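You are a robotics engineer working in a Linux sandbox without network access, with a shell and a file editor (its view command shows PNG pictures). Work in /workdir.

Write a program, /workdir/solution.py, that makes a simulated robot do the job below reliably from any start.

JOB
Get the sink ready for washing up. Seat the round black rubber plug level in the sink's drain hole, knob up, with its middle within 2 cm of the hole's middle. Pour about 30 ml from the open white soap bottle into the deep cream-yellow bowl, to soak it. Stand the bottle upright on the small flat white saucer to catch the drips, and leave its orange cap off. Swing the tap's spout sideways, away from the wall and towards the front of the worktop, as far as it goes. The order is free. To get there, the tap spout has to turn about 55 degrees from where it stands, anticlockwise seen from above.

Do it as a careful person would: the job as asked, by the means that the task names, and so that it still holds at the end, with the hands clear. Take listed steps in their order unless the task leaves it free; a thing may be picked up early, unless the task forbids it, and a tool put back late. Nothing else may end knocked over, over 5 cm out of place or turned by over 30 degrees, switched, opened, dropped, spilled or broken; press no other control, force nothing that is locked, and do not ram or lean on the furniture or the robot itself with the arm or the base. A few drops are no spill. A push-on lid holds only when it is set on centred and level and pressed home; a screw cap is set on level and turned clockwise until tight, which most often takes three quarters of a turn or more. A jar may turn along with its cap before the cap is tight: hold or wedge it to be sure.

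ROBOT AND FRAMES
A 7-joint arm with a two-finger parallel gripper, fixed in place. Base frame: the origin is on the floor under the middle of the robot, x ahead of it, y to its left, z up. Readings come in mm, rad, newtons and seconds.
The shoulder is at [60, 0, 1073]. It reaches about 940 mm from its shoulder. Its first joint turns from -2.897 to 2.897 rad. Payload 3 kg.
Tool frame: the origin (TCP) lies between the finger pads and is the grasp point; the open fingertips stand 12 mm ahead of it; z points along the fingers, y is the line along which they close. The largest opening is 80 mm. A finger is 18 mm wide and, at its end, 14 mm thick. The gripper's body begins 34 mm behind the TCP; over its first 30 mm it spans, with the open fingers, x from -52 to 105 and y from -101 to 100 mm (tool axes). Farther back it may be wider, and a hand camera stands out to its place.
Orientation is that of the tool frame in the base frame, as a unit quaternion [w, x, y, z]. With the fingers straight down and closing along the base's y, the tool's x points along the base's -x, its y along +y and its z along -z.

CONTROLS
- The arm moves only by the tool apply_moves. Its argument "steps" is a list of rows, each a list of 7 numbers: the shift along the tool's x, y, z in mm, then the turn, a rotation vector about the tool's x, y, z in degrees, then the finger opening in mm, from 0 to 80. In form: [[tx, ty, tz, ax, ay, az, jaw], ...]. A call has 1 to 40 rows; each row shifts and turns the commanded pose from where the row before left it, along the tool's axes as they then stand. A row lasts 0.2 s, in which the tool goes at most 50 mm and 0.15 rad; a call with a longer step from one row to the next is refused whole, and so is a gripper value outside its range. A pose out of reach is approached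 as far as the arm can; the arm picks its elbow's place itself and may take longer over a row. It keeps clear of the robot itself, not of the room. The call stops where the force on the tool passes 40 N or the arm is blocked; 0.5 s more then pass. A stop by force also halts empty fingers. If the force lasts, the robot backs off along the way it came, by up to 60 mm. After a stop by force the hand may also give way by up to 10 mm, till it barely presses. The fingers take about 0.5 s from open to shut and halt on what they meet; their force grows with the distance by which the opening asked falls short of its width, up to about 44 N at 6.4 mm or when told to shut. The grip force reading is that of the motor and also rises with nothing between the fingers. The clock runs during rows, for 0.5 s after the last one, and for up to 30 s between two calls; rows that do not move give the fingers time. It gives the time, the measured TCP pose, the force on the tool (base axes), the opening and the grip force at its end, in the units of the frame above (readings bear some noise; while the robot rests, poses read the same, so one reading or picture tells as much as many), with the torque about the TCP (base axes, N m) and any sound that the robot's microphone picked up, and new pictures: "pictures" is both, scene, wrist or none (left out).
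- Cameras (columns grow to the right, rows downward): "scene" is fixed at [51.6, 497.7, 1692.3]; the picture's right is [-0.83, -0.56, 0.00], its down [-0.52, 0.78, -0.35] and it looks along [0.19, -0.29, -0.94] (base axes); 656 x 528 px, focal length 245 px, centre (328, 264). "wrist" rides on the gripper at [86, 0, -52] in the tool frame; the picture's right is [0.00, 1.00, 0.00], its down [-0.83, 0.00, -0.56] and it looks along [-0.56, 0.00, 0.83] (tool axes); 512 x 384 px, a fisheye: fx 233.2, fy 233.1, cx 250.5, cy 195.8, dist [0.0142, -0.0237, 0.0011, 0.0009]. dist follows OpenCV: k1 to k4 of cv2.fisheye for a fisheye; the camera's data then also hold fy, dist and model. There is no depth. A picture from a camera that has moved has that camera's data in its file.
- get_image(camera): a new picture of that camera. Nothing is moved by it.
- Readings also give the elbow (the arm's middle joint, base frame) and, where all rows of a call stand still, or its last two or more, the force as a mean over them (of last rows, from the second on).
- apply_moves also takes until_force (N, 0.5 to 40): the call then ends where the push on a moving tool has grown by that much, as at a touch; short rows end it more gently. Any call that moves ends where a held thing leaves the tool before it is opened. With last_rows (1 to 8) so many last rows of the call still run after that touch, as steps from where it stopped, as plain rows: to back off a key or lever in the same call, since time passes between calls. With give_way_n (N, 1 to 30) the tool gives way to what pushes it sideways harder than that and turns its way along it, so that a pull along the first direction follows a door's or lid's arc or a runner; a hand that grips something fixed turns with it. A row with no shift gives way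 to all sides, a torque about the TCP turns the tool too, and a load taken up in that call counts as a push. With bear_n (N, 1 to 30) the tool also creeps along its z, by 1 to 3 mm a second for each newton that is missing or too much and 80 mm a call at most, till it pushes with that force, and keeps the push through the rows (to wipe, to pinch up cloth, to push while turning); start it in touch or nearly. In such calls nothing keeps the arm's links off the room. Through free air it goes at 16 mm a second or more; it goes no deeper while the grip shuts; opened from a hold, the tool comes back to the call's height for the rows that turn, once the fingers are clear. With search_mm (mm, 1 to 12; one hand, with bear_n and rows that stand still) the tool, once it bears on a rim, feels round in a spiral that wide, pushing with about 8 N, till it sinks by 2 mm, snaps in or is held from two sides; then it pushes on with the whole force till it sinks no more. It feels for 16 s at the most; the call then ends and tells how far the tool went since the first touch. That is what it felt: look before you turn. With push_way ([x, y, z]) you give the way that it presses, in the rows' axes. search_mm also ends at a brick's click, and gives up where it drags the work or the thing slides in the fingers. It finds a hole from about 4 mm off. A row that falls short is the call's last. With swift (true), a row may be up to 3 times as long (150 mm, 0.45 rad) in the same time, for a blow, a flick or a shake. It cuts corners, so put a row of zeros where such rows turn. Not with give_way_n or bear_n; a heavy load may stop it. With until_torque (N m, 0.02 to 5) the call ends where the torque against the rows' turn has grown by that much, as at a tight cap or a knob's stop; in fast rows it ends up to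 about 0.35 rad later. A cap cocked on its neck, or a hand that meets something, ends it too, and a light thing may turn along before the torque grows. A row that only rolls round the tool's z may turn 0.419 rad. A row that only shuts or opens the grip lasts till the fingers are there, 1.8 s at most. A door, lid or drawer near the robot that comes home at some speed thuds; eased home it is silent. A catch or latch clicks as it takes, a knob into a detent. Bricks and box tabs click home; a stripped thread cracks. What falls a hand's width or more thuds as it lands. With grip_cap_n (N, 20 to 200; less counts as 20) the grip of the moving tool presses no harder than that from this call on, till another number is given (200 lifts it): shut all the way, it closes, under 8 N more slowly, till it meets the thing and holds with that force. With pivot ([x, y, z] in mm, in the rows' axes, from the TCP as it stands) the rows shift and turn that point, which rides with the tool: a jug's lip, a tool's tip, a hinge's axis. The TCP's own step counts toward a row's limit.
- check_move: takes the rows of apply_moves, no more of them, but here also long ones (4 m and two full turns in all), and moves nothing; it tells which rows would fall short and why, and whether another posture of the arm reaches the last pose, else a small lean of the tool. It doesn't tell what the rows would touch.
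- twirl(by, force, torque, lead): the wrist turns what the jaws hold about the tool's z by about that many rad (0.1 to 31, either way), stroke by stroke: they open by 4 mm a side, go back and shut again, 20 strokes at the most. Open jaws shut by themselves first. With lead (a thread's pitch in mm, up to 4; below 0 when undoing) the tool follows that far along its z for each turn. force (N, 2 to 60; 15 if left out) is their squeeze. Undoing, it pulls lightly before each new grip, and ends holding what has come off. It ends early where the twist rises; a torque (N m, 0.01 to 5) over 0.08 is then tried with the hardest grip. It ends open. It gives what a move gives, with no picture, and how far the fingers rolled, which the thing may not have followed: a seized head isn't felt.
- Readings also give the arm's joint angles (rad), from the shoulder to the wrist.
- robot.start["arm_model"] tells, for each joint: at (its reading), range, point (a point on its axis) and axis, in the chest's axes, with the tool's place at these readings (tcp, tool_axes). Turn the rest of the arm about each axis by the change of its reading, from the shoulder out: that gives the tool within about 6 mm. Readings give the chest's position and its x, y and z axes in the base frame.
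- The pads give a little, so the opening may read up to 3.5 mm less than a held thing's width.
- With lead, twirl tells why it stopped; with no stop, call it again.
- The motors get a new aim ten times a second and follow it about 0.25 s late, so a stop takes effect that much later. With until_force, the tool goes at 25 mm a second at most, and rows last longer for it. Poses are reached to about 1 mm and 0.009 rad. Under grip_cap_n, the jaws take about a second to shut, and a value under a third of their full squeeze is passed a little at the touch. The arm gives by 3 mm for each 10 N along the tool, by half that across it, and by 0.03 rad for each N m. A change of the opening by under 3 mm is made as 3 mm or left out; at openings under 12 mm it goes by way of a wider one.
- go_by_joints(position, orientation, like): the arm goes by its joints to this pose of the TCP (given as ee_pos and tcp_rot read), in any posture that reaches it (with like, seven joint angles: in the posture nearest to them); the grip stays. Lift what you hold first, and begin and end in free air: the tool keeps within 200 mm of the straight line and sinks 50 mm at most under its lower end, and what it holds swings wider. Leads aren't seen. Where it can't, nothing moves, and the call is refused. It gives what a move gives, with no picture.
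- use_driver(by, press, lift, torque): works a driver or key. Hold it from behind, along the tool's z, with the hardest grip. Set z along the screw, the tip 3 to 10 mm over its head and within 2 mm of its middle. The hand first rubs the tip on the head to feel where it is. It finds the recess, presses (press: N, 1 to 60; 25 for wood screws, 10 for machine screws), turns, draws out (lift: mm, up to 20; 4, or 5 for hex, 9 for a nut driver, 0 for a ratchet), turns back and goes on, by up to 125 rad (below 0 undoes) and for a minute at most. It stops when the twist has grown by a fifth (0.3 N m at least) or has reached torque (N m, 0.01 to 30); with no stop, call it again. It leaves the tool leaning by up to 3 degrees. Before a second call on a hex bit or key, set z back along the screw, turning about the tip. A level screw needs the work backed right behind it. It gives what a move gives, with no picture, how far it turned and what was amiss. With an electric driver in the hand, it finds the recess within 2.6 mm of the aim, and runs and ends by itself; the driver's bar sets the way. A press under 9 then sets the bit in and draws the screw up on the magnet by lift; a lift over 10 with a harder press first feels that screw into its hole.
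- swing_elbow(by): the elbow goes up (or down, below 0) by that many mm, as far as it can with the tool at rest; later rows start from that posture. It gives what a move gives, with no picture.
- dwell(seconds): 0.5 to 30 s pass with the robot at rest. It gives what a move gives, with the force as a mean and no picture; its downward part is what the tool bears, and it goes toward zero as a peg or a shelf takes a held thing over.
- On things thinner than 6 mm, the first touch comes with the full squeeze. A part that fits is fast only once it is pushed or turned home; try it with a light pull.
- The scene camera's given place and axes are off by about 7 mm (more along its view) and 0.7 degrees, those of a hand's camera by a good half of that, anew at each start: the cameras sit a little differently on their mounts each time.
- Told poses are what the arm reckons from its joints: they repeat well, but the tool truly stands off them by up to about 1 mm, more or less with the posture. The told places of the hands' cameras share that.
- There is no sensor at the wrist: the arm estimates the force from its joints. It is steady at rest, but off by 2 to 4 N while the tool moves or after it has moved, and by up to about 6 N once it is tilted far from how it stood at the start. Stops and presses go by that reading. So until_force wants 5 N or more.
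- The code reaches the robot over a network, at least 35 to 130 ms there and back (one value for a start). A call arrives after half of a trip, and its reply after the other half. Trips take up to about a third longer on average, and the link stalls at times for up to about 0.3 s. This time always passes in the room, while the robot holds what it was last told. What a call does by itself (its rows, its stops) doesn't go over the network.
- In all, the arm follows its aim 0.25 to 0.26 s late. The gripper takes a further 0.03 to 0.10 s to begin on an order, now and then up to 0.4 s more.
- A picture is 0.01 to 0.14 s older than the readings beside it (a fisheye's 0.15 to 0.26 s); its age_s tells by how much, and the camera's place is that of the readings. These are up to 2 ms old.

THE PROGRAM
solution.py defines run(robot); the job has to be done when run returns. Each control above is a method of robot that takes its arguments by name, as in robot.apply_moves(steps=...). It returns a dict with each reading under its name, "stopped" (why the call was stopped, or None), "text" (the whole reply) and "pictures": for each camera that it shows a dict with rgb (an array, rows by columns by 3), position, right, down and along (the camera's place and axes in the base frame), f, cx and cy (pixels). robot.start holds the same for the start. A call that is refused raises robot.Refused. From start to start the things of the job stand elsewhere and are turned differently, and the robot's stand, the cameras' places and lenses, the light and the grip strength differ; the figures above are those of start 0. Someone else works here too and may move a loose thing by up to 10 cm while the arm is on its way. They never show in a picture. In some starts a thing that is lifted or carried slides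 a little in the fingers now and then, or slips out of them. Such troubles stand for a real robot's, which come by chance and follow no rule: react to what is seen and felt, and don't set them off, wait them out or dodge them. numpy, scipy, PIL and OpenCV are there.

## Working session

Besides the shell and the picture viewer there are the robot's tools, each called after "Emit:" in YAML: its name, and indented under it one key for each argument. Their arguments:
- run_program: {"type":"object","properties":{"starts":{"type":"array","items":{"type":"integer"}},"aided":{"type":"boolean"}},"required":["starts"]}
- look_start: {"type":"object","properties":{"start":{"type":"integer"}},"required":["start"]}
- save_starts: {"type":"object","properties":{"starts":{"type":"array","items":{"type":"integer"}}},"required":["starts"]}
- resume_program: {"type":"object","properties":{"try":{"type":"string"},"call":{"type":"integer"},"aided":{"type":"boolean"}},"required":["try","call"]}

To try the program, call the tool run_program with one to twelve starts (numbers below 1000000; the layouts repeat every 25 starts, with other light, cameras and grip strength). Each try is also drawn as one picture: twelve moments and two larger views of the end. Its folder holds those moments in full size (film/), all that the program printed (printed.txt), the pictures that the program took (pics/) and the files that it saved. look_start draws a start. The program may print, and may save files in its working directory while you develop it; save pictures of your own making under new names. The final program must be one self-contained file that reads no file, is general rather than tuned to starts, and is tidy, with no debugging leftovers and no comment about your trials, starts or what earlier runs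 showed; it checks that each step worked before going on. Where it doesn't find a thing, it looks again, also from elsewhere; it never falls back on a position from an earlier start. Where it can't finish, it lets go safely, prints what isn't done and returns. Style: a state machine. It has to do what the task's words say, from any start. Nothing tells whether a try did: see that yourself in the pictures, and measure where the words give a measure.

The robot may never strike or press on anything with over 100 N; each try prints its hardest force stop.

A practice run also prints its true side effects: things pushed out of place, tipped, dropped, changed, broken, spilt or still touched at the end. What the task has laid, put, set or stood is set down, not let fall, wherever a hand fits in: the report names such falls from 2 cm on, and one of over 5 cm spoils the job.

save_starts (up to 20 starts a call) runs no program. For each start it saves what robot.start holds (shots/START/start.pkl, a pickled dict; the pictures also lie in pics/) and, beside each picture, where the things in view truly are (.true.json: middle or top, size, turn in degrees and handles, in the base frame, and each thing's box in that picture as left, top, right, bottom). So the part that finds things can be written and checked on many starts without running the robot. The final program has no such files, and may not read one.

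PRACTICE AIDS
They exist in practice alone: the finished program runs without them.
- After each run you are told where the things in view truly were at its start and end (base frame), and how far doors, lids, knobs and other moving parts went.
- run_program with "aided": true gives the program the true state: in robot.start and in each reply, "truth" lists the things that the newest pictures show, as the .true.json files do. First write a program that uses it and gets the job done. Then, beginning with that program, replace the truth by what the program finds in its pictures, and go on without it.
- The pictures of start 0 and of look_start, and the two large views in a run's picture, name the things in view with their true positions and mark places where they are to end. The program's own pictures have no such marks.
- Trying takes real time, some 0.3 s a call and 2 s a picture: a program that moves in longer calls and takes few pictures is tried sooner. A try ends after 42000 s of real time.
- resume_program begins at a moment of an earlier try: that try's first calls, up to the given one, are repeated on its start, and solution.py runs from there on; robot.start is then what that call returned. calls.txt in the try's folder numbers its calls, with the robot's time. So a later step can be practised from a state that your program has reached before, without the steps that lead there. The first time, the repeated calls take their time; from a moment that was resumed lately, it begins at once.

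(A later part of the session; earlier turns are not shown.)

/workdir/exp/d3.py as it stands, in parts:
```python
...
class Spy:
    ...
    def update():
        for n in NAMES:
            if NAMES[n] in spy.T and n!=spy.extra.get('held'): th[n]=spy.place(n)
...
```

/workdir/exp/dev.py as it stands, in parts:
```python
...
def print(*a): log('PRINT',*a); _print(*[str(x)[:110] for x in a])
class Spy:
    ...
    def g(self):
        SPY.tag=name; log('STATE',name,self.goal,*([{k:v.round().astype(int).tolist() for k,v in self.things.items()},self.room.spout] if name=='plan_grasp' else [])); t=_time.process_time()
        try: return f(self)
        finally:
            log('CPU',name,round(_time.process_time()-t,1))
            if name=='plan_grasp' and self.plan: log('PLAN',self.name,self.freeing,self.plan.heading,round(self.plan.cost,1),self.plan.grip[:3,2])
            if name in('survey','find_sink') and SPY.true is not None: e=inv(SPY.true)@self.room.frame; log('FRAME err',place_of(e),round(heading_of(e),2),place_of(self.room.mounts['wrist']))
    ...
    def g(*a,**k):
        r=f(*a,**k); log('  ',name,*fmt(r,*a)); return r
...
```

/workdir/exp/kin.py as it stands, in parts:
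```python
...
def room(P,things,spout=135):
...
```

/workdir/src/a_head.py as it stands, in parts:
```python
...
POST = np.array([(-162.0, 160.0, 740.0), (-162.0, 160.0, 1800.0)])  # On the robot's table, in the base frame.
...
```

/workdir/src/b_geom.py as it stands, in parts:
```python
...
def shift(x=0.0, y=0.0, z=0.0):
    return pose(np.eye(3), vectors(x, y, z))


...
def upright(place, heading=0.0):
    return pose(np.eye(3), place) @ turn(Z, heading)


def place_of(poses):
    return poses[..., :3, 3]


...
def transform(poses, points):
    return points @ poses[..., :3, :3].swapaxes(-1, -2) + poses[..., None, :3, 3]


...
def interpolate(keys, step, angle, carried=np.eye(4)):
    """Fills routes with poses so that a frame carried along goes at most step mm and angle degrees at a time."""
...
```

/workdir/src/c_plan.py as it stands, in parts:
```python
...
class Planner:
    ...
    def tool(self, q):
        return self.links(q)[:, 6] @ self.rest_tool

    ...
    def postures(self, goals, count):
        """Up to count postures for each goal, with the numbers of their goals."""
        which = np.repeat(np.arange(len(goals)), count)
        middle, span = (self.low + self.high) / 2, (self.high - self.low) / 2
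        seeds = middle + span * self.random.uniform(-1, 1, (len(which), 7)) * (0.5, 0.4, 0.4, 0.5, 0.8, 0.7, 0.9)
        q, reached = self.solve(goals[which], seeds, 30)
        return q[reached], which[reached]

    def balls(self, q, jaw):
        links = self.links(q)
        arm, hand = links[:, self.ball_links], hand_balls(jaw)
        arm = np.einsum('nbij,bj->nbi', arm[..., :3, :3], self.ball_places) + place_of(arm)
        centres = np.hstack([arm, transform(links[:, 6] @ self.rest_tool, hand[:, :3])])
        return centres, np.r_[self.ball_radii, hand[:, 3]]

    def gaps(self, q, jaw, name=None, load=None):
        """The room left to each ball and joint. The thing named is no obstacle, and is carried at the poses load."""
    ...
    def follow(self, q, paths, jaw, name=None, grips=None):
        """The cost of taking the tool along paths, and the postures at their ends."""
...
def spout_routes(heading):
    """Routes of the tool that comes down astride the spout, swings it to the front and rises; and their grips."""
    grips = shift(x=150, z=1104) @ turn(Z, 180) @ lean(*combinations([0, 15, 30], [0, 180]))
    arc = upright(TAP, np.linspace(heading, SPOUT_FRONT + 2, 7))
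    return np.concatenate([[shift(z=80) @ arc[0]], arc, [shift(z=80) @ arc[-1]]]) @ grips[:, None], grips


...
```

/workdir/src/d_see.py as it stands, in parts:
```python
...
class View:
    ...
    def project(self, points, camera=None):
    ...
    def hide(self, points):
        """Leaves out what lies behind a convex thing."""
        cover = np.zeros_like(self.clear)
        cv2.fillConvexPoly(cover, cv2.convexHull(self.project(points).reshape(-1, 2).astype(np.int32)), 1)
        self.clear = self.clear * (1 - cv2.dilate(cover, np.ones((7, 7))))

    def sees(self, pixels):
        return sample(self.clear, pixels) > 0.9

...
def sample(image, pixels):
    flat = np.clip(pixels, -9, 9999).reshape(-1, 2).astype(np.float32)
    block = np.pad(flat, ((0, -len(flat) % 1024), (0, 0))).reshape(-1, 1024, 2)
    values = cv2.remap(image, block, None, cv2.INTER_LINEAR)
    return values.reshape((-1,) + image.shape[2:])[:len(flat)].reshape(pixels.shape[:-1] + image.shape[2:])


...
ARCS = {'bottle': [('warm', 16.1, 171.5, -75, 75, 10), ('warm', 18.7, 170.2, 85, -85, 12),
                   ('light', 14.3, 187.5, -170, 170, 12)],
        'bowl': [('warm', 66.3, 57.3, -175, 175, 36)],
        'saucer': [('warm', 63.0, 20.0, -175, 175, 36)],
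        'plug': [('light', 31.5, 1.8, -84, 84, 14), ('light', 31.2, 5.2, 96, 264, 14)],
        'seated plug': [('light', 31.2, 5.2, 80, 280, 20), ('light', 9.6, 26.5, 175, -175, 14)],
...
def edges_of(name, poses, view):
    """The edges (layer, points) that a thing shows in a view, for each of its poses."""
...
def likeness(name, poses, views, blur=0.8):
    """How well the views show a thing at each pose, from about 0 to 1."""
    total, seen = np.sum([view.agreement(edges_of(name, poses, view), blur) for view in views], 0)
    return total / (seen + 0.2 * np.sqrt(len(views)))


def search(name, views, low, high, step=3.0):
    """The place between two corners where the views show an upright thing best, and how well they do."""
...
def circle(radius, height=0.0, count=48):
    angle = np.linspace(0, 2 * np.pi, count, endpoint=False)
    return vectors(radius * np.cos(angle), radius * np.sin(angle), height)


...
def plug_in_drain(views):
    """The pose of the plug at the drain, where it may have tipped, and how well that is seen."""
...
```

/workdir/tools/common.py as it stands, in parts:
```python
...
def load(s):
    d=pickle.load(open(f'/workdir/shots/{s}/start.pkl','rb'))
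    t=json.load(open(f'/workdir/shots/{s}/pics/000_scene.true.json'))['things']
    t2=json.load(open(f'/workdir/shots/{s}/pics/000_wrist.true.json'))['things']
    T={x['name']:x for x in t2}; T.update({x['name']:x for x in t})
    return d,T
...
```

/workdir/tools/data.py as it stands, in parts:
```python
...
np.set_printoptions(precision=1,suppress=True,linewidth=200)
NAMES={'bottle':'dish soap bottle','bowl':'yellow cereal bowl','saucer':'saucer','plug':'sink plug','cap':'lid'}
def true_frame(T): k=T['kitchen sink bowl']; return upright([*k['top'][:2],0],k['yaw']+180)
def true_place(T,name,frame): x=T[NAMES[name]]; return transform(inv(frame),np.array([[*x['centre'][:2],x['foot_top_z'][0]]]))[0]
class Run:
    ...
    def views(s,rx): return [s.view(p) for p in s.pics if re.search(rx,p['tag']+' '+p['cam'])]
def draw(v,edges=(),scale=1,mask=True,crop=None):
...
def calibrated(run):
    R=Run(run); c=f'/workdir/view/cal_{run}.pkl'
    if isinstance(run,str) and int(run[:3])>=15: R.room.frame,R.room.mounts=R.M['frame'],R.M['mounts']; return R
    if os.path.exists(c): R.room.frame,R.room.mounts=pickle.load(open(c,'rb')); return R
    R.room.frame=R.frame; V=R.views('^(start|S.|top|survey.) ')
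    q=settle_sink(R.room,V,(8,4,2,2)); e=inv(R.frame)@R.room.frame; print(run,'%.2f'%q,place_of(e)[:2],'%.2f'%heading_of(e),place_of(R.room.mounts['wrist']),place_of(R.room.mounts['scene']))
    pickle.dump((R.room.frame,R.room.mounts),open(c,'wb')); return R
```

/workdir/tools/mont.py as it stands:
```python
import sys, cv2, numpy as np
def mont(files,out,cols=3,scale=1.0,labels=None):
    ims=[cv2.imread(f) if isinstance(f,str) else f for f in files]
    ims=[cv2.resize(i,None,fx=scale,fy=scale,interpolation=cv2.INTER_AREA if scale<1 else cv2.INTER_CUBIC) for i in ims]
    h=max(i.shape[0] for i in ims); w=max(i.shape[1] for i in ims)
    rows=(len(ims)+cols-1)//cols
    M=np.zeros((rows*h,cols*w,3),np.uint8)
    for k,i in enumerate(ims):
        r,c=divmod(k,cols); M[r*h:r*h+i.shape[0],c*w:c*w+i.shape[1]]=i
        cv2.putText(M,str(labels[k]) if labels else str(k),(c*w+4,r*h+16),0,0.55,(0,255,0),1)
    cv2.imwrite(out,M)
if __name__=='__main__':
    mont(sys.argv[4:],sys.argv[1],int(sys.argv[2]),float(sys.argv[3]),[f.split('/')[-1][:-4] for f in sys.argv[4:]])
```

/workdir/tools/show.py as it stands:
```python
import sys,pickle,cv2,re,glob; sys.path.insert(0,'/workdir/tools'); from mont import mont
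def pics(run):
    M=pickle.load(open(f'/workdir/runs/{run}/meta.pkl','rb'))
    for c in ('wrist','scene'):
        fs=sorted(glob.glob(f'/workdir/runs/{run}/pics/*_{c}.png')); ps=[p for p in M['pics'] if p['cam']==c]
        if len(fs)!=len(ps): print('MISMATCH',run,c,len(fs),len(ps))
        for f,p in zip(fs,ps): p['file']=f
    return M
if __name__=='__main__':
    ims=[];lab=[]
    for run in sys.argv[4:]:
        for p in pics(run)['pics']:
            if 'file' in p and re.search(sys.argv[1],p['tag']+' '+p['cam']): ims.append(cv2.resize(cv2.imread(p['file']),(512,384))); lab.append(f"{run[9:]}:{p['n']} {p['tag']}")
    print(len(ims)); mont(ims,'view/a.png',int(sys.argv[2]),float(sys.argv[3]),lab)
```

View /workdir/view/a.png

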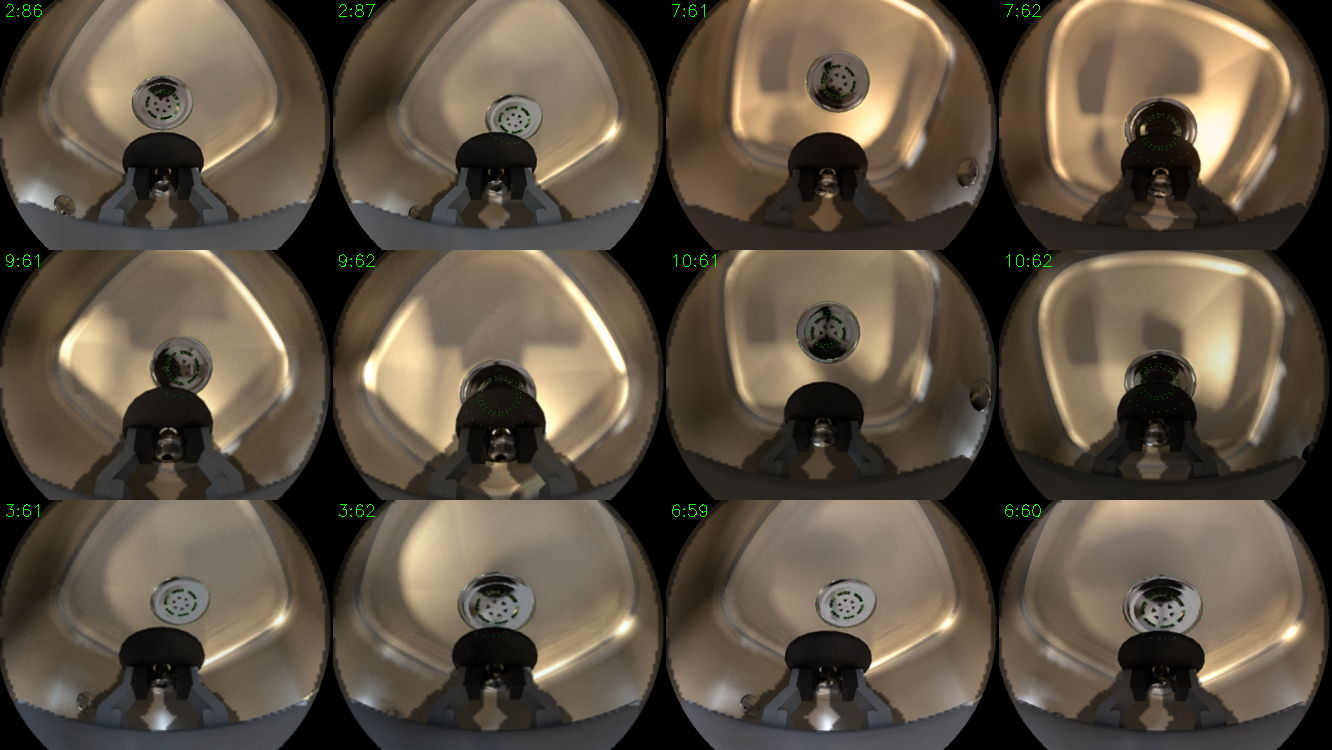

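```bash
cd /workdir && cat > tools/t_drain.py <<'P'
exec(open('/workdir/tools/data.py').read())
A0=ARCS['drain']
opts={'old':A0,'w':[('warm',41.6,.5,-175,175,36)],'w+':A0[:2]+[('warm',41.6,.5,-175,175,48)],'all':A0+[('warm',41.6,.5,-175,175,48)]}
for run in ['015_start0']+[f'016_start{s}' for s in range(2,13)]:
    R=calibrated(run); V=R.views('^seat_plug wrist'); V=[v for v in V if v.p['grip'] is not None]
    low=[v for v in V if (inv(R.room.frame)@v.tool)[2,3]<960 and (inv(R.room.frame)@v.tool)[1,3]>-100 and (inv(R.room.frame)@v.tool)[2,3]>815][:3]
    for v in low: v.hide(transform(inv(R.room.frame)@v.tool@inv(v.p['grip']),np.vstack([circle(33),circle(33,6)])))
    t=place_of(inv(R.room.frame)@R.frame); o=[]
    for k,a in opts.items():
        ARCS['drain']=a; p,f=search('drain',low,(-8,-8,749),(8,8,749),1); o.append(f'{k} {(p-t)[:2]} {f:.2f}')
    print(run,len(low),'nominal',-t[:2],' | '.join(o))
P
python tools/t_drain.py; for s in 0 1 2 3 4 5 6 7 8 9 10 11 12; do echo $s $(grep -h 'plug_in_drain' runs/01[56]_start$s/log.txt | sed -E 's/ +plug_in_drain//; s/763\. \]//; s/true.*\]//' | head -4|tr '\n' '|'); done
```

```text
015_start0 3 nominal [-0.7  0.3] old [1.4 1.2] 0.63 | w [-2.4  1. ] 0.41 | w+ [1.3 1.1] 0.48 | all [1.4 1.2] 0.52
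016_start2 3 nominal [-2.  -0.5] old [-0.8  1.2] 0.64 | w [-2.1 -0. ] 0.46 | w+ [-0.9  1.1] 0.47 | all [-0.8  1.2] 0.51
016_start3 3 nominal [-0.6  0.4] old [0.8 1.8] 0.63 | w [0.  0.5] 0.46 | w+ [0.8 1.6] 0.51 | all [0.9 1.7] 0.54
016_start4 3 nominal [ 0.6 -1.3] old [ 2.  -0.6] 0.60 | w [ 0.7 -1.9] 0.49 | w+ [ 1.8 -0.7] 0.49 | all [ 2.  -0.6] 0.51
016_start5 3 nominal [-0.1 -0.8] old [0.8 0. ] 0.63 | w [-0.8 -1.6] 0.42 | w+ [ 0.7 -0.1] 0.44 | all [0.8 0. ] 0.48
016_start6 3 nominal [-0.   1.2] old [2.  0.9] 0.59 | w [ 0.1 -0.3] 0.48 | w+ [1.9 0.8] 0.47 | all [1.9 0.9] 0.49
016_start7 3 nominal [-1.6 -0.4] old [-0.5 -0.1] 0.47 | w [-0.4  1.9] 0.53 | w+ [-0.5 -0.2] 0.39 | all [-0.5 -0.1] 0.46
016_start8 3 nominal [-0.1  1.2] old [1.6 1.1] 0.62 | w [0.8 0. ] 0.50 | w+ [1.5 0.9] 0.49 | all [1.6 1. ] 0.52
016_start9 3 nominal [ 1.  -1.8] old [ 0.3 -1.2] 0.52 | w [-0.3 -2.4] 0.62 | w+ [ 0.2 -1.3] 0.52 | all [ 0.2 -1.3] 0.55
016_start10 3 nominal [-0.2  0.8] old [-2.7 -1.7] 0.46 | w [-2.7 -2.9] 0.57 | w+ [-2.6 -1.7] 0.45 | all [-2.7 -1.7] 0.49
016_start11 3 nominal [-0.5 -0.8] old [1.  0.3] 0.61 | w [ 0.3 -0.6] 0.47 | w+ [1.  0.2] 0.49 | all [1.  0.2] 0.52
016_start12 3 nominal [ 0.3 -0.5] old [1.7 1.1] 0.63 | w [-0.4 -0.1] 0.46 | w+ [1.6 1. ] 0.48 | all [1.7 1.1] 0.52
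0 [ -0.6 -4.4 tilt 29.2 0.39 0| [ 1.9 1.5 tilt 2.0 0.81 1| [ 1.5 0.7 tilt 5.1 0.62 1|
1 [ 0.2 -3.8 tilt 25.5 0.29 0| [ -9.3 7.9 tilt 34.6 0.41 180| [ 0.7 -1.4 tilt 17.8 0.33 180| [ -0.1 -3.6 tilt 19.9 0.33 180|
2 [ 6.4 -1. tilt 9.8 0.40 0| [ 0.9 1.6 tilt 0.8 0.83 0| [ 2. 2. 763.] tilt 11.2 0.58 true [ 2.7 -0.2 0| [ 8.8 -3.4 tilt 11.8 0.38 0|
3 [-10.6 5.7 tilt 36.1 0.40 0| [ 0.1 2.1 tilt 4.9 0.86 4| [ -1.3 -1.3 tilt 2.0 0.65 4|
4 [ -1.6 -4.8 tilt 26.2 0.34 0| [ 0.8 1. tilt 1.7 0.86 1| [ 1.2 1.6 tilt 6.3 0.62 1|
5 [-11.6 6.1 tilt 34.6 0.36 0| [ 1. 0.5 tilt 0.4 0.86 0| [ -0.5 -1.3 tilt 4.1 0.62 0| [ -0.2 -1.2 tilt 2.8 0.63 0|
6 [ 9.6 10.5 tilt 33.9 0.37 0| [ 1.7 0.7 tilt 0.7 0.84 0| [ 0.1 0.9 tilt 1.1 0.61 0|
7 [-12.2 5.9 tilt 35.2 0.44 0| [ -2.9 -0.7 tilt 4.1 0.73 0| [ -3.4 -1.9 tilt 0.4 0.74 0|
8 [ -0.8 -1.4 tilt 27.5 0.34 0| [ 0.2 0.8 tilt 1.5 0.86 0| [ 0.3 1.6 tilt 5.6 0.62 0|
9 [ -5.4 -4.2 tilt 28.0 0.41 0| [ -0.5 0.2 tilt 0.7 0.61 0| [ -0.1 -0.1 tilt 0.7 0.62 0|
10 [-10. 4.3 tilt 29.7 0.35 0| [ 1. 1.2 tilt 0.8 0.73 1| [ 2.3 2.6 tilt 8.4 0.63 1|
11 [ 5.7 11.1 tilt 31.2 0.46 0| [ -8. 7.6 tilt 32.1 0.37 0| [ 1.3 0.5 tilt 1.1 0.86 0| [ 0.2 -0.4 tilt 3.4 0.60 0|
12 [ 9. 10.7 tilt 34.5 0.38 0| [ 0.4 2.7 tilt 0.1 0.86 0| [ 0.6 1.9 tilt 5.3 0.59 0|
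```

```bash
cd /workdir && grep -n -B14 -A6 'held thing left' runs/016_start1/log.txt | cut -c1-170 | head -24; grep -h 'held thing left' -B5 runs/014_start5/log.txt | cut -c1-170 | head -12; grep 'search plug' runs/016_start1/log.txt | tail -4; python tools/show.py '^(seat_plug|survey) wrist' 4 0.6 016_start1
```

```text
248-182 close_in apply2 t 211.4 p [-115.1 -272.2  979.8] z [-13 -12 -98] F [-0.2  0.8  1.7] w 44.1 0.0   
249-184 close_in get_i0 t 212.5 p [-115.1 -272.1  980.3] z [-12 -12 -98] F [-0.3  0.7  1.8] w 44.1 0.0  pic57 
250-   search plug 1 [-121.9 -278.9  902. ] 0.79 true [-120.5 -278.9  902. ]
251-185 close_in apply3 t 215.5 p [-122.  -278.7  925.3] z [-12 -12 -99] F [-1.8 -0.1 -0.4] w 44.1 0.2   
252-CPU close_in 0.4
253-STATE grasp plug
254-186 grasp apply2 t 216.7 p [-122.  -278.6  925.4] z [-12 -12 -99] F [-1.8  0.6 -0.2] w 19.1 41.7   
255-188 grasp apply2 t 218.8 p [-122.3 -278.9  940.2] z [-12 -12 -99] F [-1.5  0.1 -1.8] w 19.1 41.2   
256-190 grasp get_i0 t 219.9 p [-122.4 -278.9  939.9] z [-12 -12 -99] F [-1.6  0.1 -1.8] w 19.1 41.0  pic58 
257-CPU grasp 0.0
258-STATE seat_plug plug
259-191 seat_plug apply2 t 221.3 p [-122.  -278.7  998.8] z [-12 -12 -99] F [-1.8  2.5 -2. ] w 19.1 40.5   
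260-193 seat_plug get_i0 t 222.4 p [-121.9 -278.6  998.6] z [-12 -12 -99] F [-1.8  2.3 -1.9] w 19.1 40.3  pic59 
261-   held_grip plug [-0.2 -1.5  0.2] piv 0.0 0.82
262:194 seat_plug apply23 t 224.1 p [-118.7 -269.5  999. ] z [ -4 -17 -98] F [-0.7  1.  -0.2] w 0.0 30.3   STOP stopped in row 6: the held thing left the tool; the comman
263-CPU seat_plug 0.3
264:PRINT seat_plug: stopped in row 6: the held thing left the tool; the commanded pose is now the measured one
265-STATE recover plug
266-196 recover apply2 t 227.0 p [-118.7 -269.5  998.9] z [ -4 -17 -98] F [-0.6  1.1 -0.2] w 43.7 0.0   
267-197 recover apply11 t 235.6 p [-114.4 -250.8 1197.3] z [ -4 -17 -98] F [-1.1  1.4 -1.4] w 43.7 0.1   
268-CPU recover 0.0
269-STATE survey plug
270-198 survey apply2 t 236.8 p [-114.4 -250.8 1197.1] z [ -4 -17 -98] F [-1.1  1.5 -1.4] w 79.8 0.1   
38 bottle near3 apply2 t 55.5 p [ 133.6 -433.  1005.5] z [ 24.4  90.9 -33.9] F [-0.1 -0.2  2.1] w 57.3 30.1 q [ 12.  32.  31. 102.  67.  61.  56.] 
39 bottle closed apply1 t 56.4 p [ 133.6 -433.  1005.5] z [ 24.4  90.9 -33.9] F [-0.1 -0.2  2. ] w 57.3 30.3 q [ 12.  32.  31. 102.  67.  61.  56.] 
40 bottle closed apply2 t 57.5 p [ 133.6 -432.8 1018.8] z [ 24.4  90.9 -33.9] F [ 1.5  0.5 -2.8] w 57.3 29.8 q [ 12.  31.  31. 102.  67.  61.  57.] 
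41 bottle lifted apply1 t 58.3 p [ 133.6 -432.7 1019. ] z [ 24.4  90.9 -33.9] F [ 1.6  0.4 -2.9] w 57.3 30.1 q [ 12.  31.  31. 102.  67.  61.  57.] 
ROUTE 85 2.1301746116104927 135.0
42 bottle lifted apply14 t 60.0 p [ 133.1 -432.3 1114.6] z [ 24.6  90.8 -34. ] F [0.5 0.9 0.6] w 0.0 23.3 q [ 11.  23.  32. 100.  66.  66.  66.] STOP stopped in row 4: th
--
  File "solution.py", line 843, in job
    arm.go(list(lead_in(arm.tool@inv(G),routes[k,0])[1:]),30,6,G); look('pour 0'); last=0
    ~~~~~~^^^^^^^^^^^^^^^^^^^^^^^^^^^^^^^^^^^^^^^^^^^^^^^^^^^^^^^
  File "solution.py", line 713, in go
    raise Setback(stopped or 'the arm fell short')
   search plug 4 [-104.4 -693.1  902. ] 0.53 true [-131.1 -357.4  902. ]
   search plug 4 [ -6.9  -8.  749. ] 0.41 true [-131.1 -357.4  902. ]
   search plug 8 [-108.9 -477.7  902. ] 0.61 true [-131.1 -357.4  902. ]
   search plug 8 [ -6.   -8.5 749. ] 0.47 true [-131.1 -357.4  902. ]
40
```

View /workdir/view/a.png

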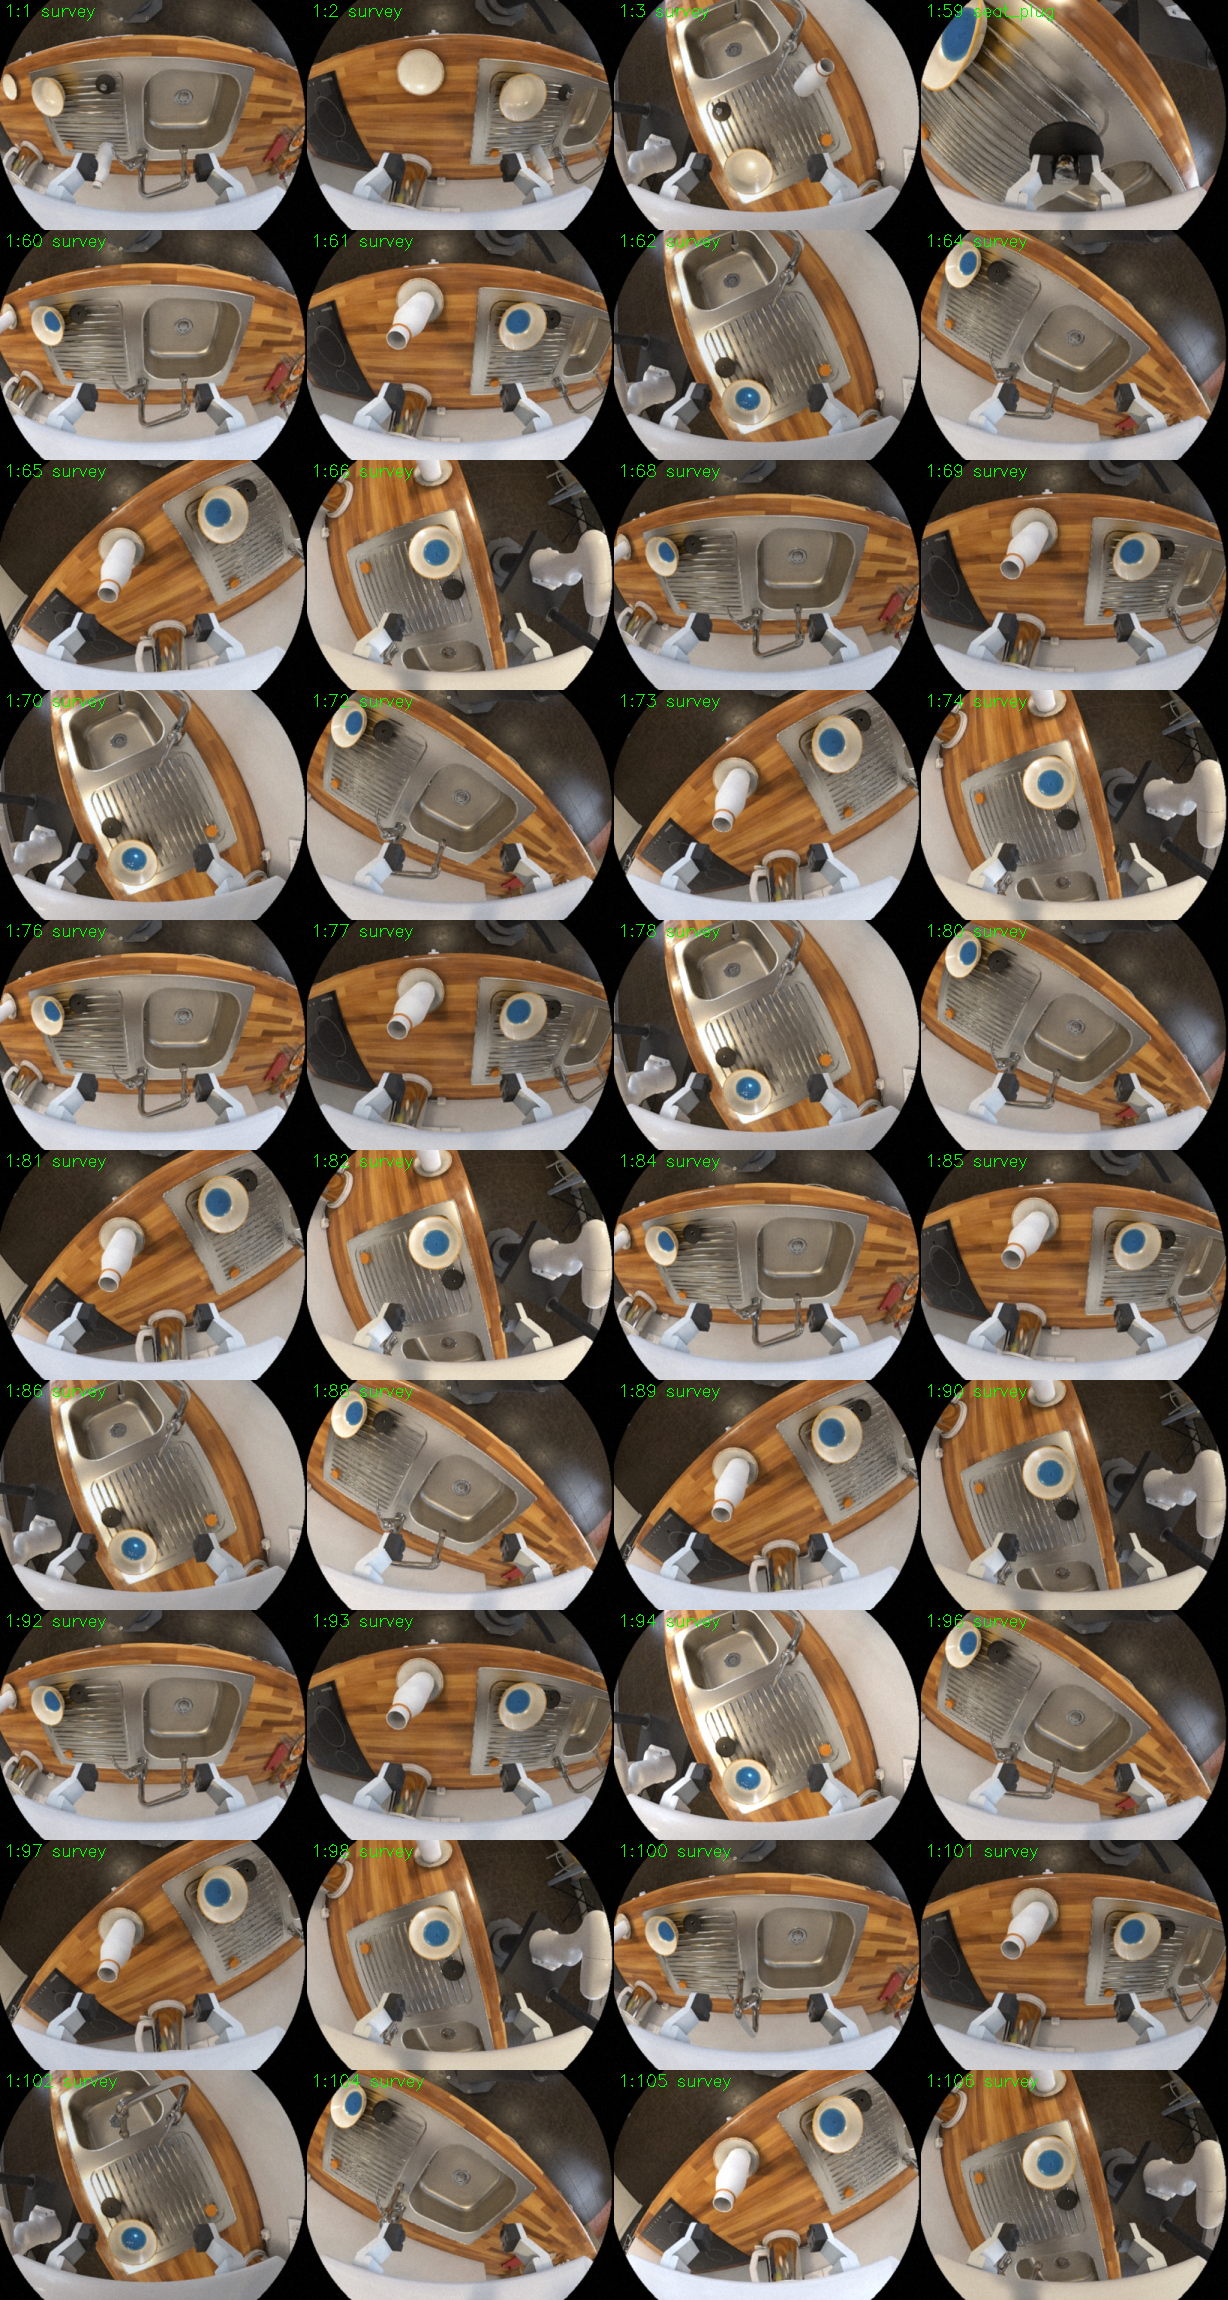

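```bash
cd /workdir
grep -E 'search bottle|PLAN|held_grip bottle' runs/016_start4/log.txt | cut -c1-75 | sed -n '3,16p'; echo ...; grep -E 'search bottle|PLAN|held_grip bottle|TOUCH|STATE (grasp|move|pour)' runs/016_start4/log.txt | cut -c1-90 | tail -32; python - <<'P'
import pickle
M=pickle.load(open('/workdir/runs/016_start6/meta.pkl','rb'))
last=None
for p in M['pics']:
    t=p['T'].get('tap spout'); 
    if t and t['centre']!=last: print(p['n'],p['tag'],t['centre']); last=t['centre']
P
```

```text
PLAN bottle True 45.0 18.2 [ 0.8  0.  -0.6]
   search bottle 1 [ 154.2 -255.6  902. ] 0.72 true [ 152.1 -258.9  902. ]
   search bottle 1 [ 156.6 -252.2  902. ] 0.42 true [ 152.1 -258.9  902. ]
   search bottle 1 [ 161.7 -244.9  902. ] 0.41 true [ 152.1 -258.9  902. ]
   search bottle 2 [ 153.8 -256.2  902. ] 0.51 true [ 152.1 -258.9  902. ]
PLAN bottle True 45.0 22.3 [ 0.8  0.  -0.6]
   search bottle 1 [ 154.  -255.7  902. ] 0.73 true [ 152.1 -258.9  902. ]
   search bottle 1 [ 157.1 -251.7  902. ] 0.43 true [ 152.1 -258.9  902. ]
   search bottle 1 [ 162.1 -244.5  902. ] 0.43 true [ 152.1 -258.9  902. ]
   search bottle 2 [ 153.9 -255.9  902. ] 0.51 true [ 152.1 -258.9  902. ]
PLAN bottle True 45.0 22.9 [ 0.8  0.  -0.6]
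   search bottle 1 [ 154.2 -255.7  902. ] 0.74 true [ 152.1 -258.9  902. ]
   search bottle 1 [ 156.7 -252.1  902. ] 0.40 true [ 152.1 -258.9  902. ]
   search bottle 1 [ 161.3 -245.5  902. ] 0.40 true [ 152.1 -258.9  902. ]
...
   held_grip bottle [ 1.9 -0.9  7.8] piv -0.0 0.46
   held_grip bottle [ 1.9 -2.1  6.6] piv 0.0 0.36
   held_grip bottle [-3.7 -0.7 -2. ] piv 1.2 0.35
STATE move_clear soap
   held_grip bottle [-3.4 -0.7 -1.9] piv 1.1 0.35
   held_grip bottle [-1.7  1.1  0.5] piv 0.6 0.54
   held_grip bottle [-1.5  1.1  0.2] piv 0.6 0.55
TOUCH bottle 908.3 true [  37.6 -442.8  902. ]
   search bottle 2 [  37.6 -444.   902. ] 0.70 true [  37.6 -442.8  902. ]
PLAN bottle False 90.0 6.1 [ 0.9  0.  -0.3]
   search bottle 1 [  38.2 -443.6  902. ] 0.63 true [  37.6 -442.8  902. ]
   search bottle 1 [  38.4 -445.1  902. ] 0.62 true [  37.6 -442.8  902. ]
   search bottle 1 [  38.8 -445.   902. ] 0.59 true [  37.6 -442.8  902. ]
   search bottle 1 [  38.7 -444.5  902. ] 0.58 true [  37.6 -442.8  902. ]
STATE grasp soap
   held_grip bottle [ 1.2  0.  -2. ] piv -0.2 0.52
   held_grip bottle [ 0.9 -0.4 -1.5] piv 0.1 0.49
   held_grip bottle [ 0.4 -0.8  0.2] piv -0.1 0.44
STATE pour soap
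   held_grip bottle [ 0.5 -0.4  0.1] piv -0.2 0.59
   held_grip bottle [-0.5 -0.2 -0.6] piv 0.3 0.62
   held_grip bottle [-0.6 -0.5 -0.7] piv 0.3 0.63
   held_grip bottle [-6.3  0.  -1.2] piv 3.3 0.64
   held_grip bottle [-6.7 -0.1 -1.1] piv 3.5 0.62
TOUCH bottle 905.7 true [   7.9 -802.   908. ]
   search bottle 2 [   6.2 -804.5  908. ] 0.59 true [   7.2 -802.7  908. ]
PLAN plug False 30.0 12.1 [ 0.2  0.  -1. ]
STATE grasp plug
TOUCH plug 762.9 true [  0.8   1.3 762. ]
   search bottle 4 [   8.6 -802.5  902. ] 0.54 true [   7.2 -802.7  908. ]
   search bottle 4 [   7.9 -801.9  908. ] 0.52 true [   7.2 -802.7  908. ]
   search bottle 1 [ -85.3 -834.1  908. ] 0.30 true [   7.2 -802.7  908. ]
0 start [709.0, 251.0, 1085.0]
65 survey [687.0, 183.0, 1085.0]
```

```bash
cd /workdir && cat > tools/lay.py <<'P'
exec(open('/workdir/tools/data.py').read())
def layout(s):
    R=Run(s); T=R.pics[0]['T']; room=R.room; room.frame=R.frame; room.spout=135.
    for n in NAMES:
        if NAMES[n] in T: room.things[n]=true_place(T,n,R.frame)
    return R
ALL={}
def full(s):
    R=layout(s)
    for other in [s+25]+glob.glob(f'/workdir/runs/0*_start{s}'):
        if set(R.room.things)>={'bottle','bowl','saucer','plug'}: break
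        try: O=Run(other if isinstance(other,int) else other.split('/')[-1])
        except Exception: continue
        for p in O.pics[:5]:
            for n in NAMES:
                if n not in R.room.things and NAMES[n] in p['T']: R.room.things[n]=true_place(p['T'],n,R.frame)
    R.room.things.setdefault('cap',np.array([142.,-502,902]))
    return R
P
cat > /tmp/t.py <<'P'
exec(open('/workdir/tools/lay.py').read())
for s in range(25):
    R=full(s); P=R.planner; th=R.room.things
    if 'saucer' in th: th['bottle']=th['saucer']+8*Z
    th['plug']=np.array([0,0,763.])
    routes,grips=spout_routes(135.); q,w=P.postures(routes[:,0],30); c=P.follow(q,interpolate(routes[w],30,15),70,'spout')[0]
    print(s,sorted(th)==5 or len(th),place_of(inv(R.frame)@shift(60,0,1073))[:2].round(),transform(inv(R.frame),POST)[0,:2].round(),[ '%.1f'%c[w==k].min() if (w==k).any() else '-' for k in range(len(grips))])
P
python /tmp/t.py
```

```text
0 5 [-545. -315.] [-589.  -45.] ['1.6', '1.6', '0.8', '0.8', '0.4', '0.4']
1 5 [-545. -315.] [-589.  -45.] ['1.6', '1.6', '0.8', '0.8', '0.4', '0.4']
2 5 [-595. -365.] [-639.  -95.] ['1.7', '1.7', '0.8', '0.8', '0.4', '0.4']
3 5 [-578. -122.] [-800.   38.] ['1.6', '1.7', '0.7', '0.8', '0.4', '10.4']
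4 5 [-495. -264.] [-539.    6.] ['1.6', '1.6', '0.7', '0.8', '0.4', '0.4']
5 5 [-546. -515.] [-590. -245.] ['-', '-', '-', '-', 'inf', 'inf']
6 5 [-528. -372.] [-750. -212.] ['1.6', '1.6', '0.8', '0.8', '0.4', '0.4']
7 5 [-696.  -79.] [-966. -123.] ['-', '-', '0.8', '0.9', '0.4', '0.4']
8 5 [-646. -114.] [-689.  156.] ['1.7', '1.7', '0.8', '0.8', '0.4', '0.4']
9 5 [-578.  -72.] [-800.   88.] ['1.6', '1.6', '0.7', '0.8', '0.4', 'inf']
10 5 [-546. -414.] [-590. -144.] ['1.7', '1.7', '0.8', '0.8', '0.4', '0.4']
11 5 [-646. -214.] [-689.   56.] ['1.7', '1.8', '0.8', '0.8', '0.4', '0.4']
12 5 [-545. -214.] [-589.   56.] ['1.6', '1.7', '0.7', '0.8', '0.4', '0.6']
13 5 [-595. -264.] [-639.    6.] ['1.6', '1.7', '0.8', '0.8', '0.4', '0.5']
14 5 [-545. -214.] [-589.   56.] ['1.6', '1.7', '0.7', '0.8', '0.4', '0.6']
15 5 [-595. -115.] [-639.  156.] ['1.6', '1.7', '0.7', '0.8', '0.4', '0.4']
16 5 [-578.  -72.] [-800.   88.] ['1.6', '1.6', '0.7', '0.8', '0.4', 'inf']
17 5 [-528. -472.] [-750. -312.] ['1.7', '1.7', '0.8', '0.8', '0.4', '0.4']
18 5 [-545. -315.] [-589.  -45.] ['1.6', '1.6', '0.8', '0.8', '0.4', '0.4']
19 5 [-546. -515.] [-590. -245.] ['-', '-', '-', '-', 'inf', 'inf']
20 5 [-646. -315.] [-689.  -45.] ['-', '-', '0.9', '0.9', '0.4', '0.5']
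21 5 [-545. -315.] [-589.  -45.] ['1.6', '1.6', '0.8', '0.8', '0.4', '0.4']
22 5 [-545. -315.] [-589.  -45.] ['1.6', '1.6', '0.8', '0.8', '0.4', '0.4']
23 5 [-545. -214.] [-589.   56.] ['1.6', '1.7', '0.7', '0.8', '0.4', '0.6']
24 5 [-545. -315.] [-589.  -45.] ['1.6', '1.6', '0.8', '0.8', '0.4', '0.4']
```

```bash
cd /workdir && cat > /tmp/t.py <<'P'
exec(open('/workdir/tools/data.py').read())
R=calibrated('016_start11'); P=R.planner; p=[p for p in R.pics if p['tag']=='stand_bottle'][-1]; R.room.things.update(p['things']); R.room.spout=135
print(p['things'])
a,b=np.radians([-12,30,49,99,-37,63,73.]),np.radians([-3,33,50,100,-40,59,72.])
for t in (0,.5,.8,1,1.2,1.5):
    q=(a+t*(b-a))[None]; g=P.gaps(q,44)[0]; c,r=P.balls(q,44); k=g.argmin(); print(t,place_of(P.tool(q))[0],g.min().round(1),k,c[0,k],r[k])
P
python /tmp/t.py; grep -E 'search plug' runs/016_start11/log.txt | cut -c1-80 | head -4
```

```text
{'bottle': array([-145.4, -897.8,  908. ]), 'bowl': array([-134.1, -398.3,  902. ]), 'saucer': array([-145.4, -897.8,  900. ]), 'plug': array([ 11.7,  22. , 759.5]), 'cap': array([ 143.3, -501.6,  902. ])}
0 [ -17.3 -416.  1004.8] 41.2 46 [ -44.1 -427.3 1004.8] 9.0
0.5 [   2.  -359.3  993.2] 40.6 28 [  71.7 -310.5 1041.1] 20.0
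0.8 [  11.  -324.1  986.4] 9.4 28 [  76.7 -270.8 1035.1] 20.0
1 [  15.9 -300.2  981.9] 0.5 28 [  78.7 -244.1 1031.2] 20.0
1.2 [  19.9 -276.   977.4] 4.3 49 [  42.8 -258.4  974.7] 9.0
1.5 [  24.  -239.3  970.9] 23.1 41 [  51.3 -249.8 1037.1] 17.0
   search plug 4 [-163.7 -252.9  902. ] 0.86 true [-162.5 -253.3  902. ]
   search plug 4 [ -4.8  -8.6 749. ] 0.46 true [-162.5 -253.3  902. ]
   search plug 1 [-162.4 -253.2  902. ] 0.82 true [-162.5 -253.3  902. ]
   search plug 1 [-162.5 -253.2  902. ] 0.82 true [-162.5 -253.3  902. ]
```

```bash
cd /workdir && cat > /tmp/t.py <<'P'
exec(open('/workdir/tools/data.py').read())
def dark(V,P):
    o=[]
    for v in V:
        a,b=v.project(transform(P,circle(25,5))),v.project(transform(P,circle(52,-10))); s=v.sees(a)&v.sees(b)
        o+=list((sample(v.layers['light'],b)-sample(v.layers['light'],a))[s])
    return np.percentile(o,[25,50])
for run in ['015_start0']+[f'016_start{s}' for s in range(1,13)]:
    R=calibrated(run); V=R.views('^survey'); o=[]
    for W in (V[:4],V[-4:]):
        P,f=plug_in_drain(W); o.append('%.2f dark %s drain %.2f'%(f,(dark(W,P)*100).round(),likeness('drain',upright((1.3,.8,749.)),W)))
    print(run,' | '.join(o))
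P
python /tmp/t.py
cat > /tmp/t2.py <<'P'
exec(open('/workdir/tools/data.py').read())
for run in ['015_start0']+[f'016_start{s}' for s in (1,2,4,8,12)]:
    R=calibrated(run); V=R.views('^close_in wrist')[:13]; acc=[]; o=[]; last=None
    for v in V:
        n=v.p['name']; t=true_place(v.p['T'],n,R.room.frame); p0=v.p['things'][n]
        if len(acc)==4 or n!=last: acc=[]; o.append('\n  '+n)
        last=n; acc.append(v); p,f=search(n,acc,p0-(24,24,0),p0+(24,24,0),2); o.append('%s %.2f/%.2f'%((p-t)[:2],f,likeness(n,upright(p),[v])))
    print(run,*o)
P
python /tmp/t2.py
```

```text
015_start0 0.39 dark [ 5. 19.] drain 0.33 | 0.62 dark [ 13. 100.] drain 0.15
016_start1 0.29 dark [ 2. 12.] drain 0.34 | 0.36 dark [ 6. 28.] drain 0.34
016_start2 0.40 dark [ 9. 22.] drain 0.36 | 0.38 dark [ 2. 12.] drain 0.26
016_start3 0.40 dark [1. 7.] drain 0.30 | 0.65 dark [33. 94.] drain 0.19
016_start4 0.34 dark [ 2. 15.] drain 0.33 | 0.62 dark [16. 94.] drain 0.14
016_start5 0.36 dark [-2.  3.] drain 0.26 | 0.64 dark [ 9. 84.] drain 0.14
016_start6 0.37 dark [-3. 10.] drain 0.37 | 0.61 dark [ 11. 103.] drain 0.15
016_start7 0.44 dark [ 3. 11.] drain 0.33 | 0.74 dark [ 72. 101.] drain 0.18
016_start8 0.34 dark [ 2. 15.] drain 0.38 | 0.62 dark [14. 99.] drain 0.13
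016_start9 0.41 dark [ 2. 26.] drain 0.26 | 0.62 dark [ 45. 101.] drain 0.20
016_start10 0.35 dark [-1.  7.] drain 0.37 | 0.63 dark [23. 97.] drain 0.14
016_start11 0.46 dark [-3. 14.] drain 0.36 | 0.60 dark [ 17. 103.] drain 0.15
016_start12 0.38 dark [-3. 11.] drain 0.37 | 0.59 dark [ 13. 100.] drain 0.16
015_start0 
  bottle [1.3 0. ] 0.66/0.66 [ 1.5 -0.3] 0.72/0.70 [ 1.7 -0.5] 0.74/0.71 [ 1.8 -0.7] 0.76/0.73 
  plug [-1.2 -0.4] 0.82/0.82 [-1.2 -0.4] 0.86/0.82 [-1.3 -0.4] 0.88/0.82 [77.2  1.7] 0.68/0.03 
  plug [52.8 -5. ] 0.22/0.22 [0.4 0.7] 0.80/0.76 [0.7 1.1] 0.82/0.77 [0.9 1.2] 0.80/0.66 
  plug [1.1 1.7] 0.57/0.57
016_start1 
  bottle [ 0.2 -0.7] 0.67/0.67 [ 0.4 -0.9] 0.68/0.63 [ 0.5 -1. ] 0.69/0.64 [ 0.6 -1. ] 0.70/0.65 
  plug [-1.2  0.1] 0.81/0.81 [-1.2  0. ] 0.84/0.78 [-1.3  0. ] 0.85/0.77 [-1.4  0. ] 0.86/0.79
016_start2 
  bottle [0.8 0.9] 0.67/0.67 [1. 1.] 0.70/0.69 [1.2 1. ] 0.73/0.70 [1.3 1. ] 0.74/0.68 
  plug [-0.9  0.1] 0.81/0.81 [-0.9  0.1] 0.85/0.81 [-0.7 -0.1] 0.88/0.82 [-0.8 -0.1] 0.89/0.81 
  plug [-1.1  2. ] 0.62/0.62 [-1.   2.1] 0.66/0.65 [-0.9  2.2] 0.68/0.65 [-0.9  2.2] 0.67/0.54 
  plug [-5.5  5.4] 0.48/0.48
016_start4 
  bottle [2.  3.3] 0.72/0.72 [2.1 3.7] 0.55/0.34 [2.  3.9] 0.41/0.12 [1.9 3.5] 0.51/0.73 
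  bottle [1.9 3.2] 0.73/0.73 [2.  3.5] 0.51/0.27 [2.  3.7] 0.38/0.10 [1.9 3.5] 0.49/0.73 
  bottle [2.  3.3] 0.74/0.74 [2.1 3.6] 0.53/0.30 [2.  3.8] 0.41/0.14 [2.  3.5] 0.51/0.73 
  bottle [2.  3.4] 0.74/0.74
016_start8 
  bottle [ 0.9 -0.3] 0.68/0.68 [ 0.9 -0.6] 0.70/0.64 [ 0.8 -0.9] 0.71/0.63 [ 0.8 -1.1] 0.70/0.60 
  plug [-1.2 -0.3] 0.81/0.81 [-1.3 -0.4] 0.85/0.81 [-1.2 -0.5] 0.87/0.80 [-1.1 -0.6] 0.88/0.81 
  plug [ 0.8 -0.3] 0.81/0.81 [ 0.9 -0.1] 0.85/0.81 [ 1.1 -0.1] 0.86/0.79 [57.  13.3] 0.66/0.02 
  plug [35.2  2.2] 0.20/0.20
016_start12 
  bottle [0.7 0.7] 0.68/0.68 [0.8 0.5] 0.72/0.69 [0.9 0.1] 0.75/0.69 [1.  0.3] 0.77/0.76 
  plug [-1.1 -0.4] 0.82/0.82 [-1.2 -0.4] 0.86/0.82 [-1.3 -0.5] 0.88/0.81 [-1.3 -0.5] 0.88/0.79 
  plug [0.3 1.6] 0.81/0.81 [0.4 1.8] 0.85/0.81 [0.4 1.8] 0.85/0.76 [83.1 37.9] 0.63/-0.05 
  plug [89.8 15.2] 0.17/0.17
```

```bash
cd /workdir && cat > /tmp/t.py <<'P'
exec(open('/workdir/tools/data.py').read())
R=calibrated('016_start4'); V=R.views('^close_in wrist')[:3]+R.views('^(grasp|move_clear) wrist')[:5]
ims=[draw(v,edges_of('bottle',upright(true_place(v.p['T'],'bottle',R.room.frame)),v),1) for v in V]
for v in V: print(v.p['n'],place_of(v.camera),true_place(v.p['T'],'bottle',R.room.frame),v.p['T']['dish soap bottle']['tilt'],v.p['width'])
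mont(ims,'view/a.png',4,0.75,[str(v.p['n']) for v in V])
P
python /tmp/t.py
```

```text
9 [   9.4 -398.  1201. ] [ 152.1 -258.9  902. ] 0 80.0
10 [  12.2 -394.3 1111.3] [ 152.1 -258.9  902. ] 0 80.0
11 [  37.  -368.1 1087.6] [ 152.1 -258.9  902. ] 0 80.0
154 [ 156.8 -259.5 1182.9] [ 152.1 -258.9  902. ] 0 80.0
155 [ 156.6 -259.3 1182.9] [ 152.1 -258.9  902. ] 0 35.2
156 [ 157.  -259.5 1196.8] [ 152.1 -258.9  916. ] 0 35.2
157 [ 157.  -259.5 1196.9] [ 152.1 -258.9  916. ] 0 35.2
158 [  38.5 -443.7 1191.9] [  38.3 -442.1  910. ] 1 35.2
```

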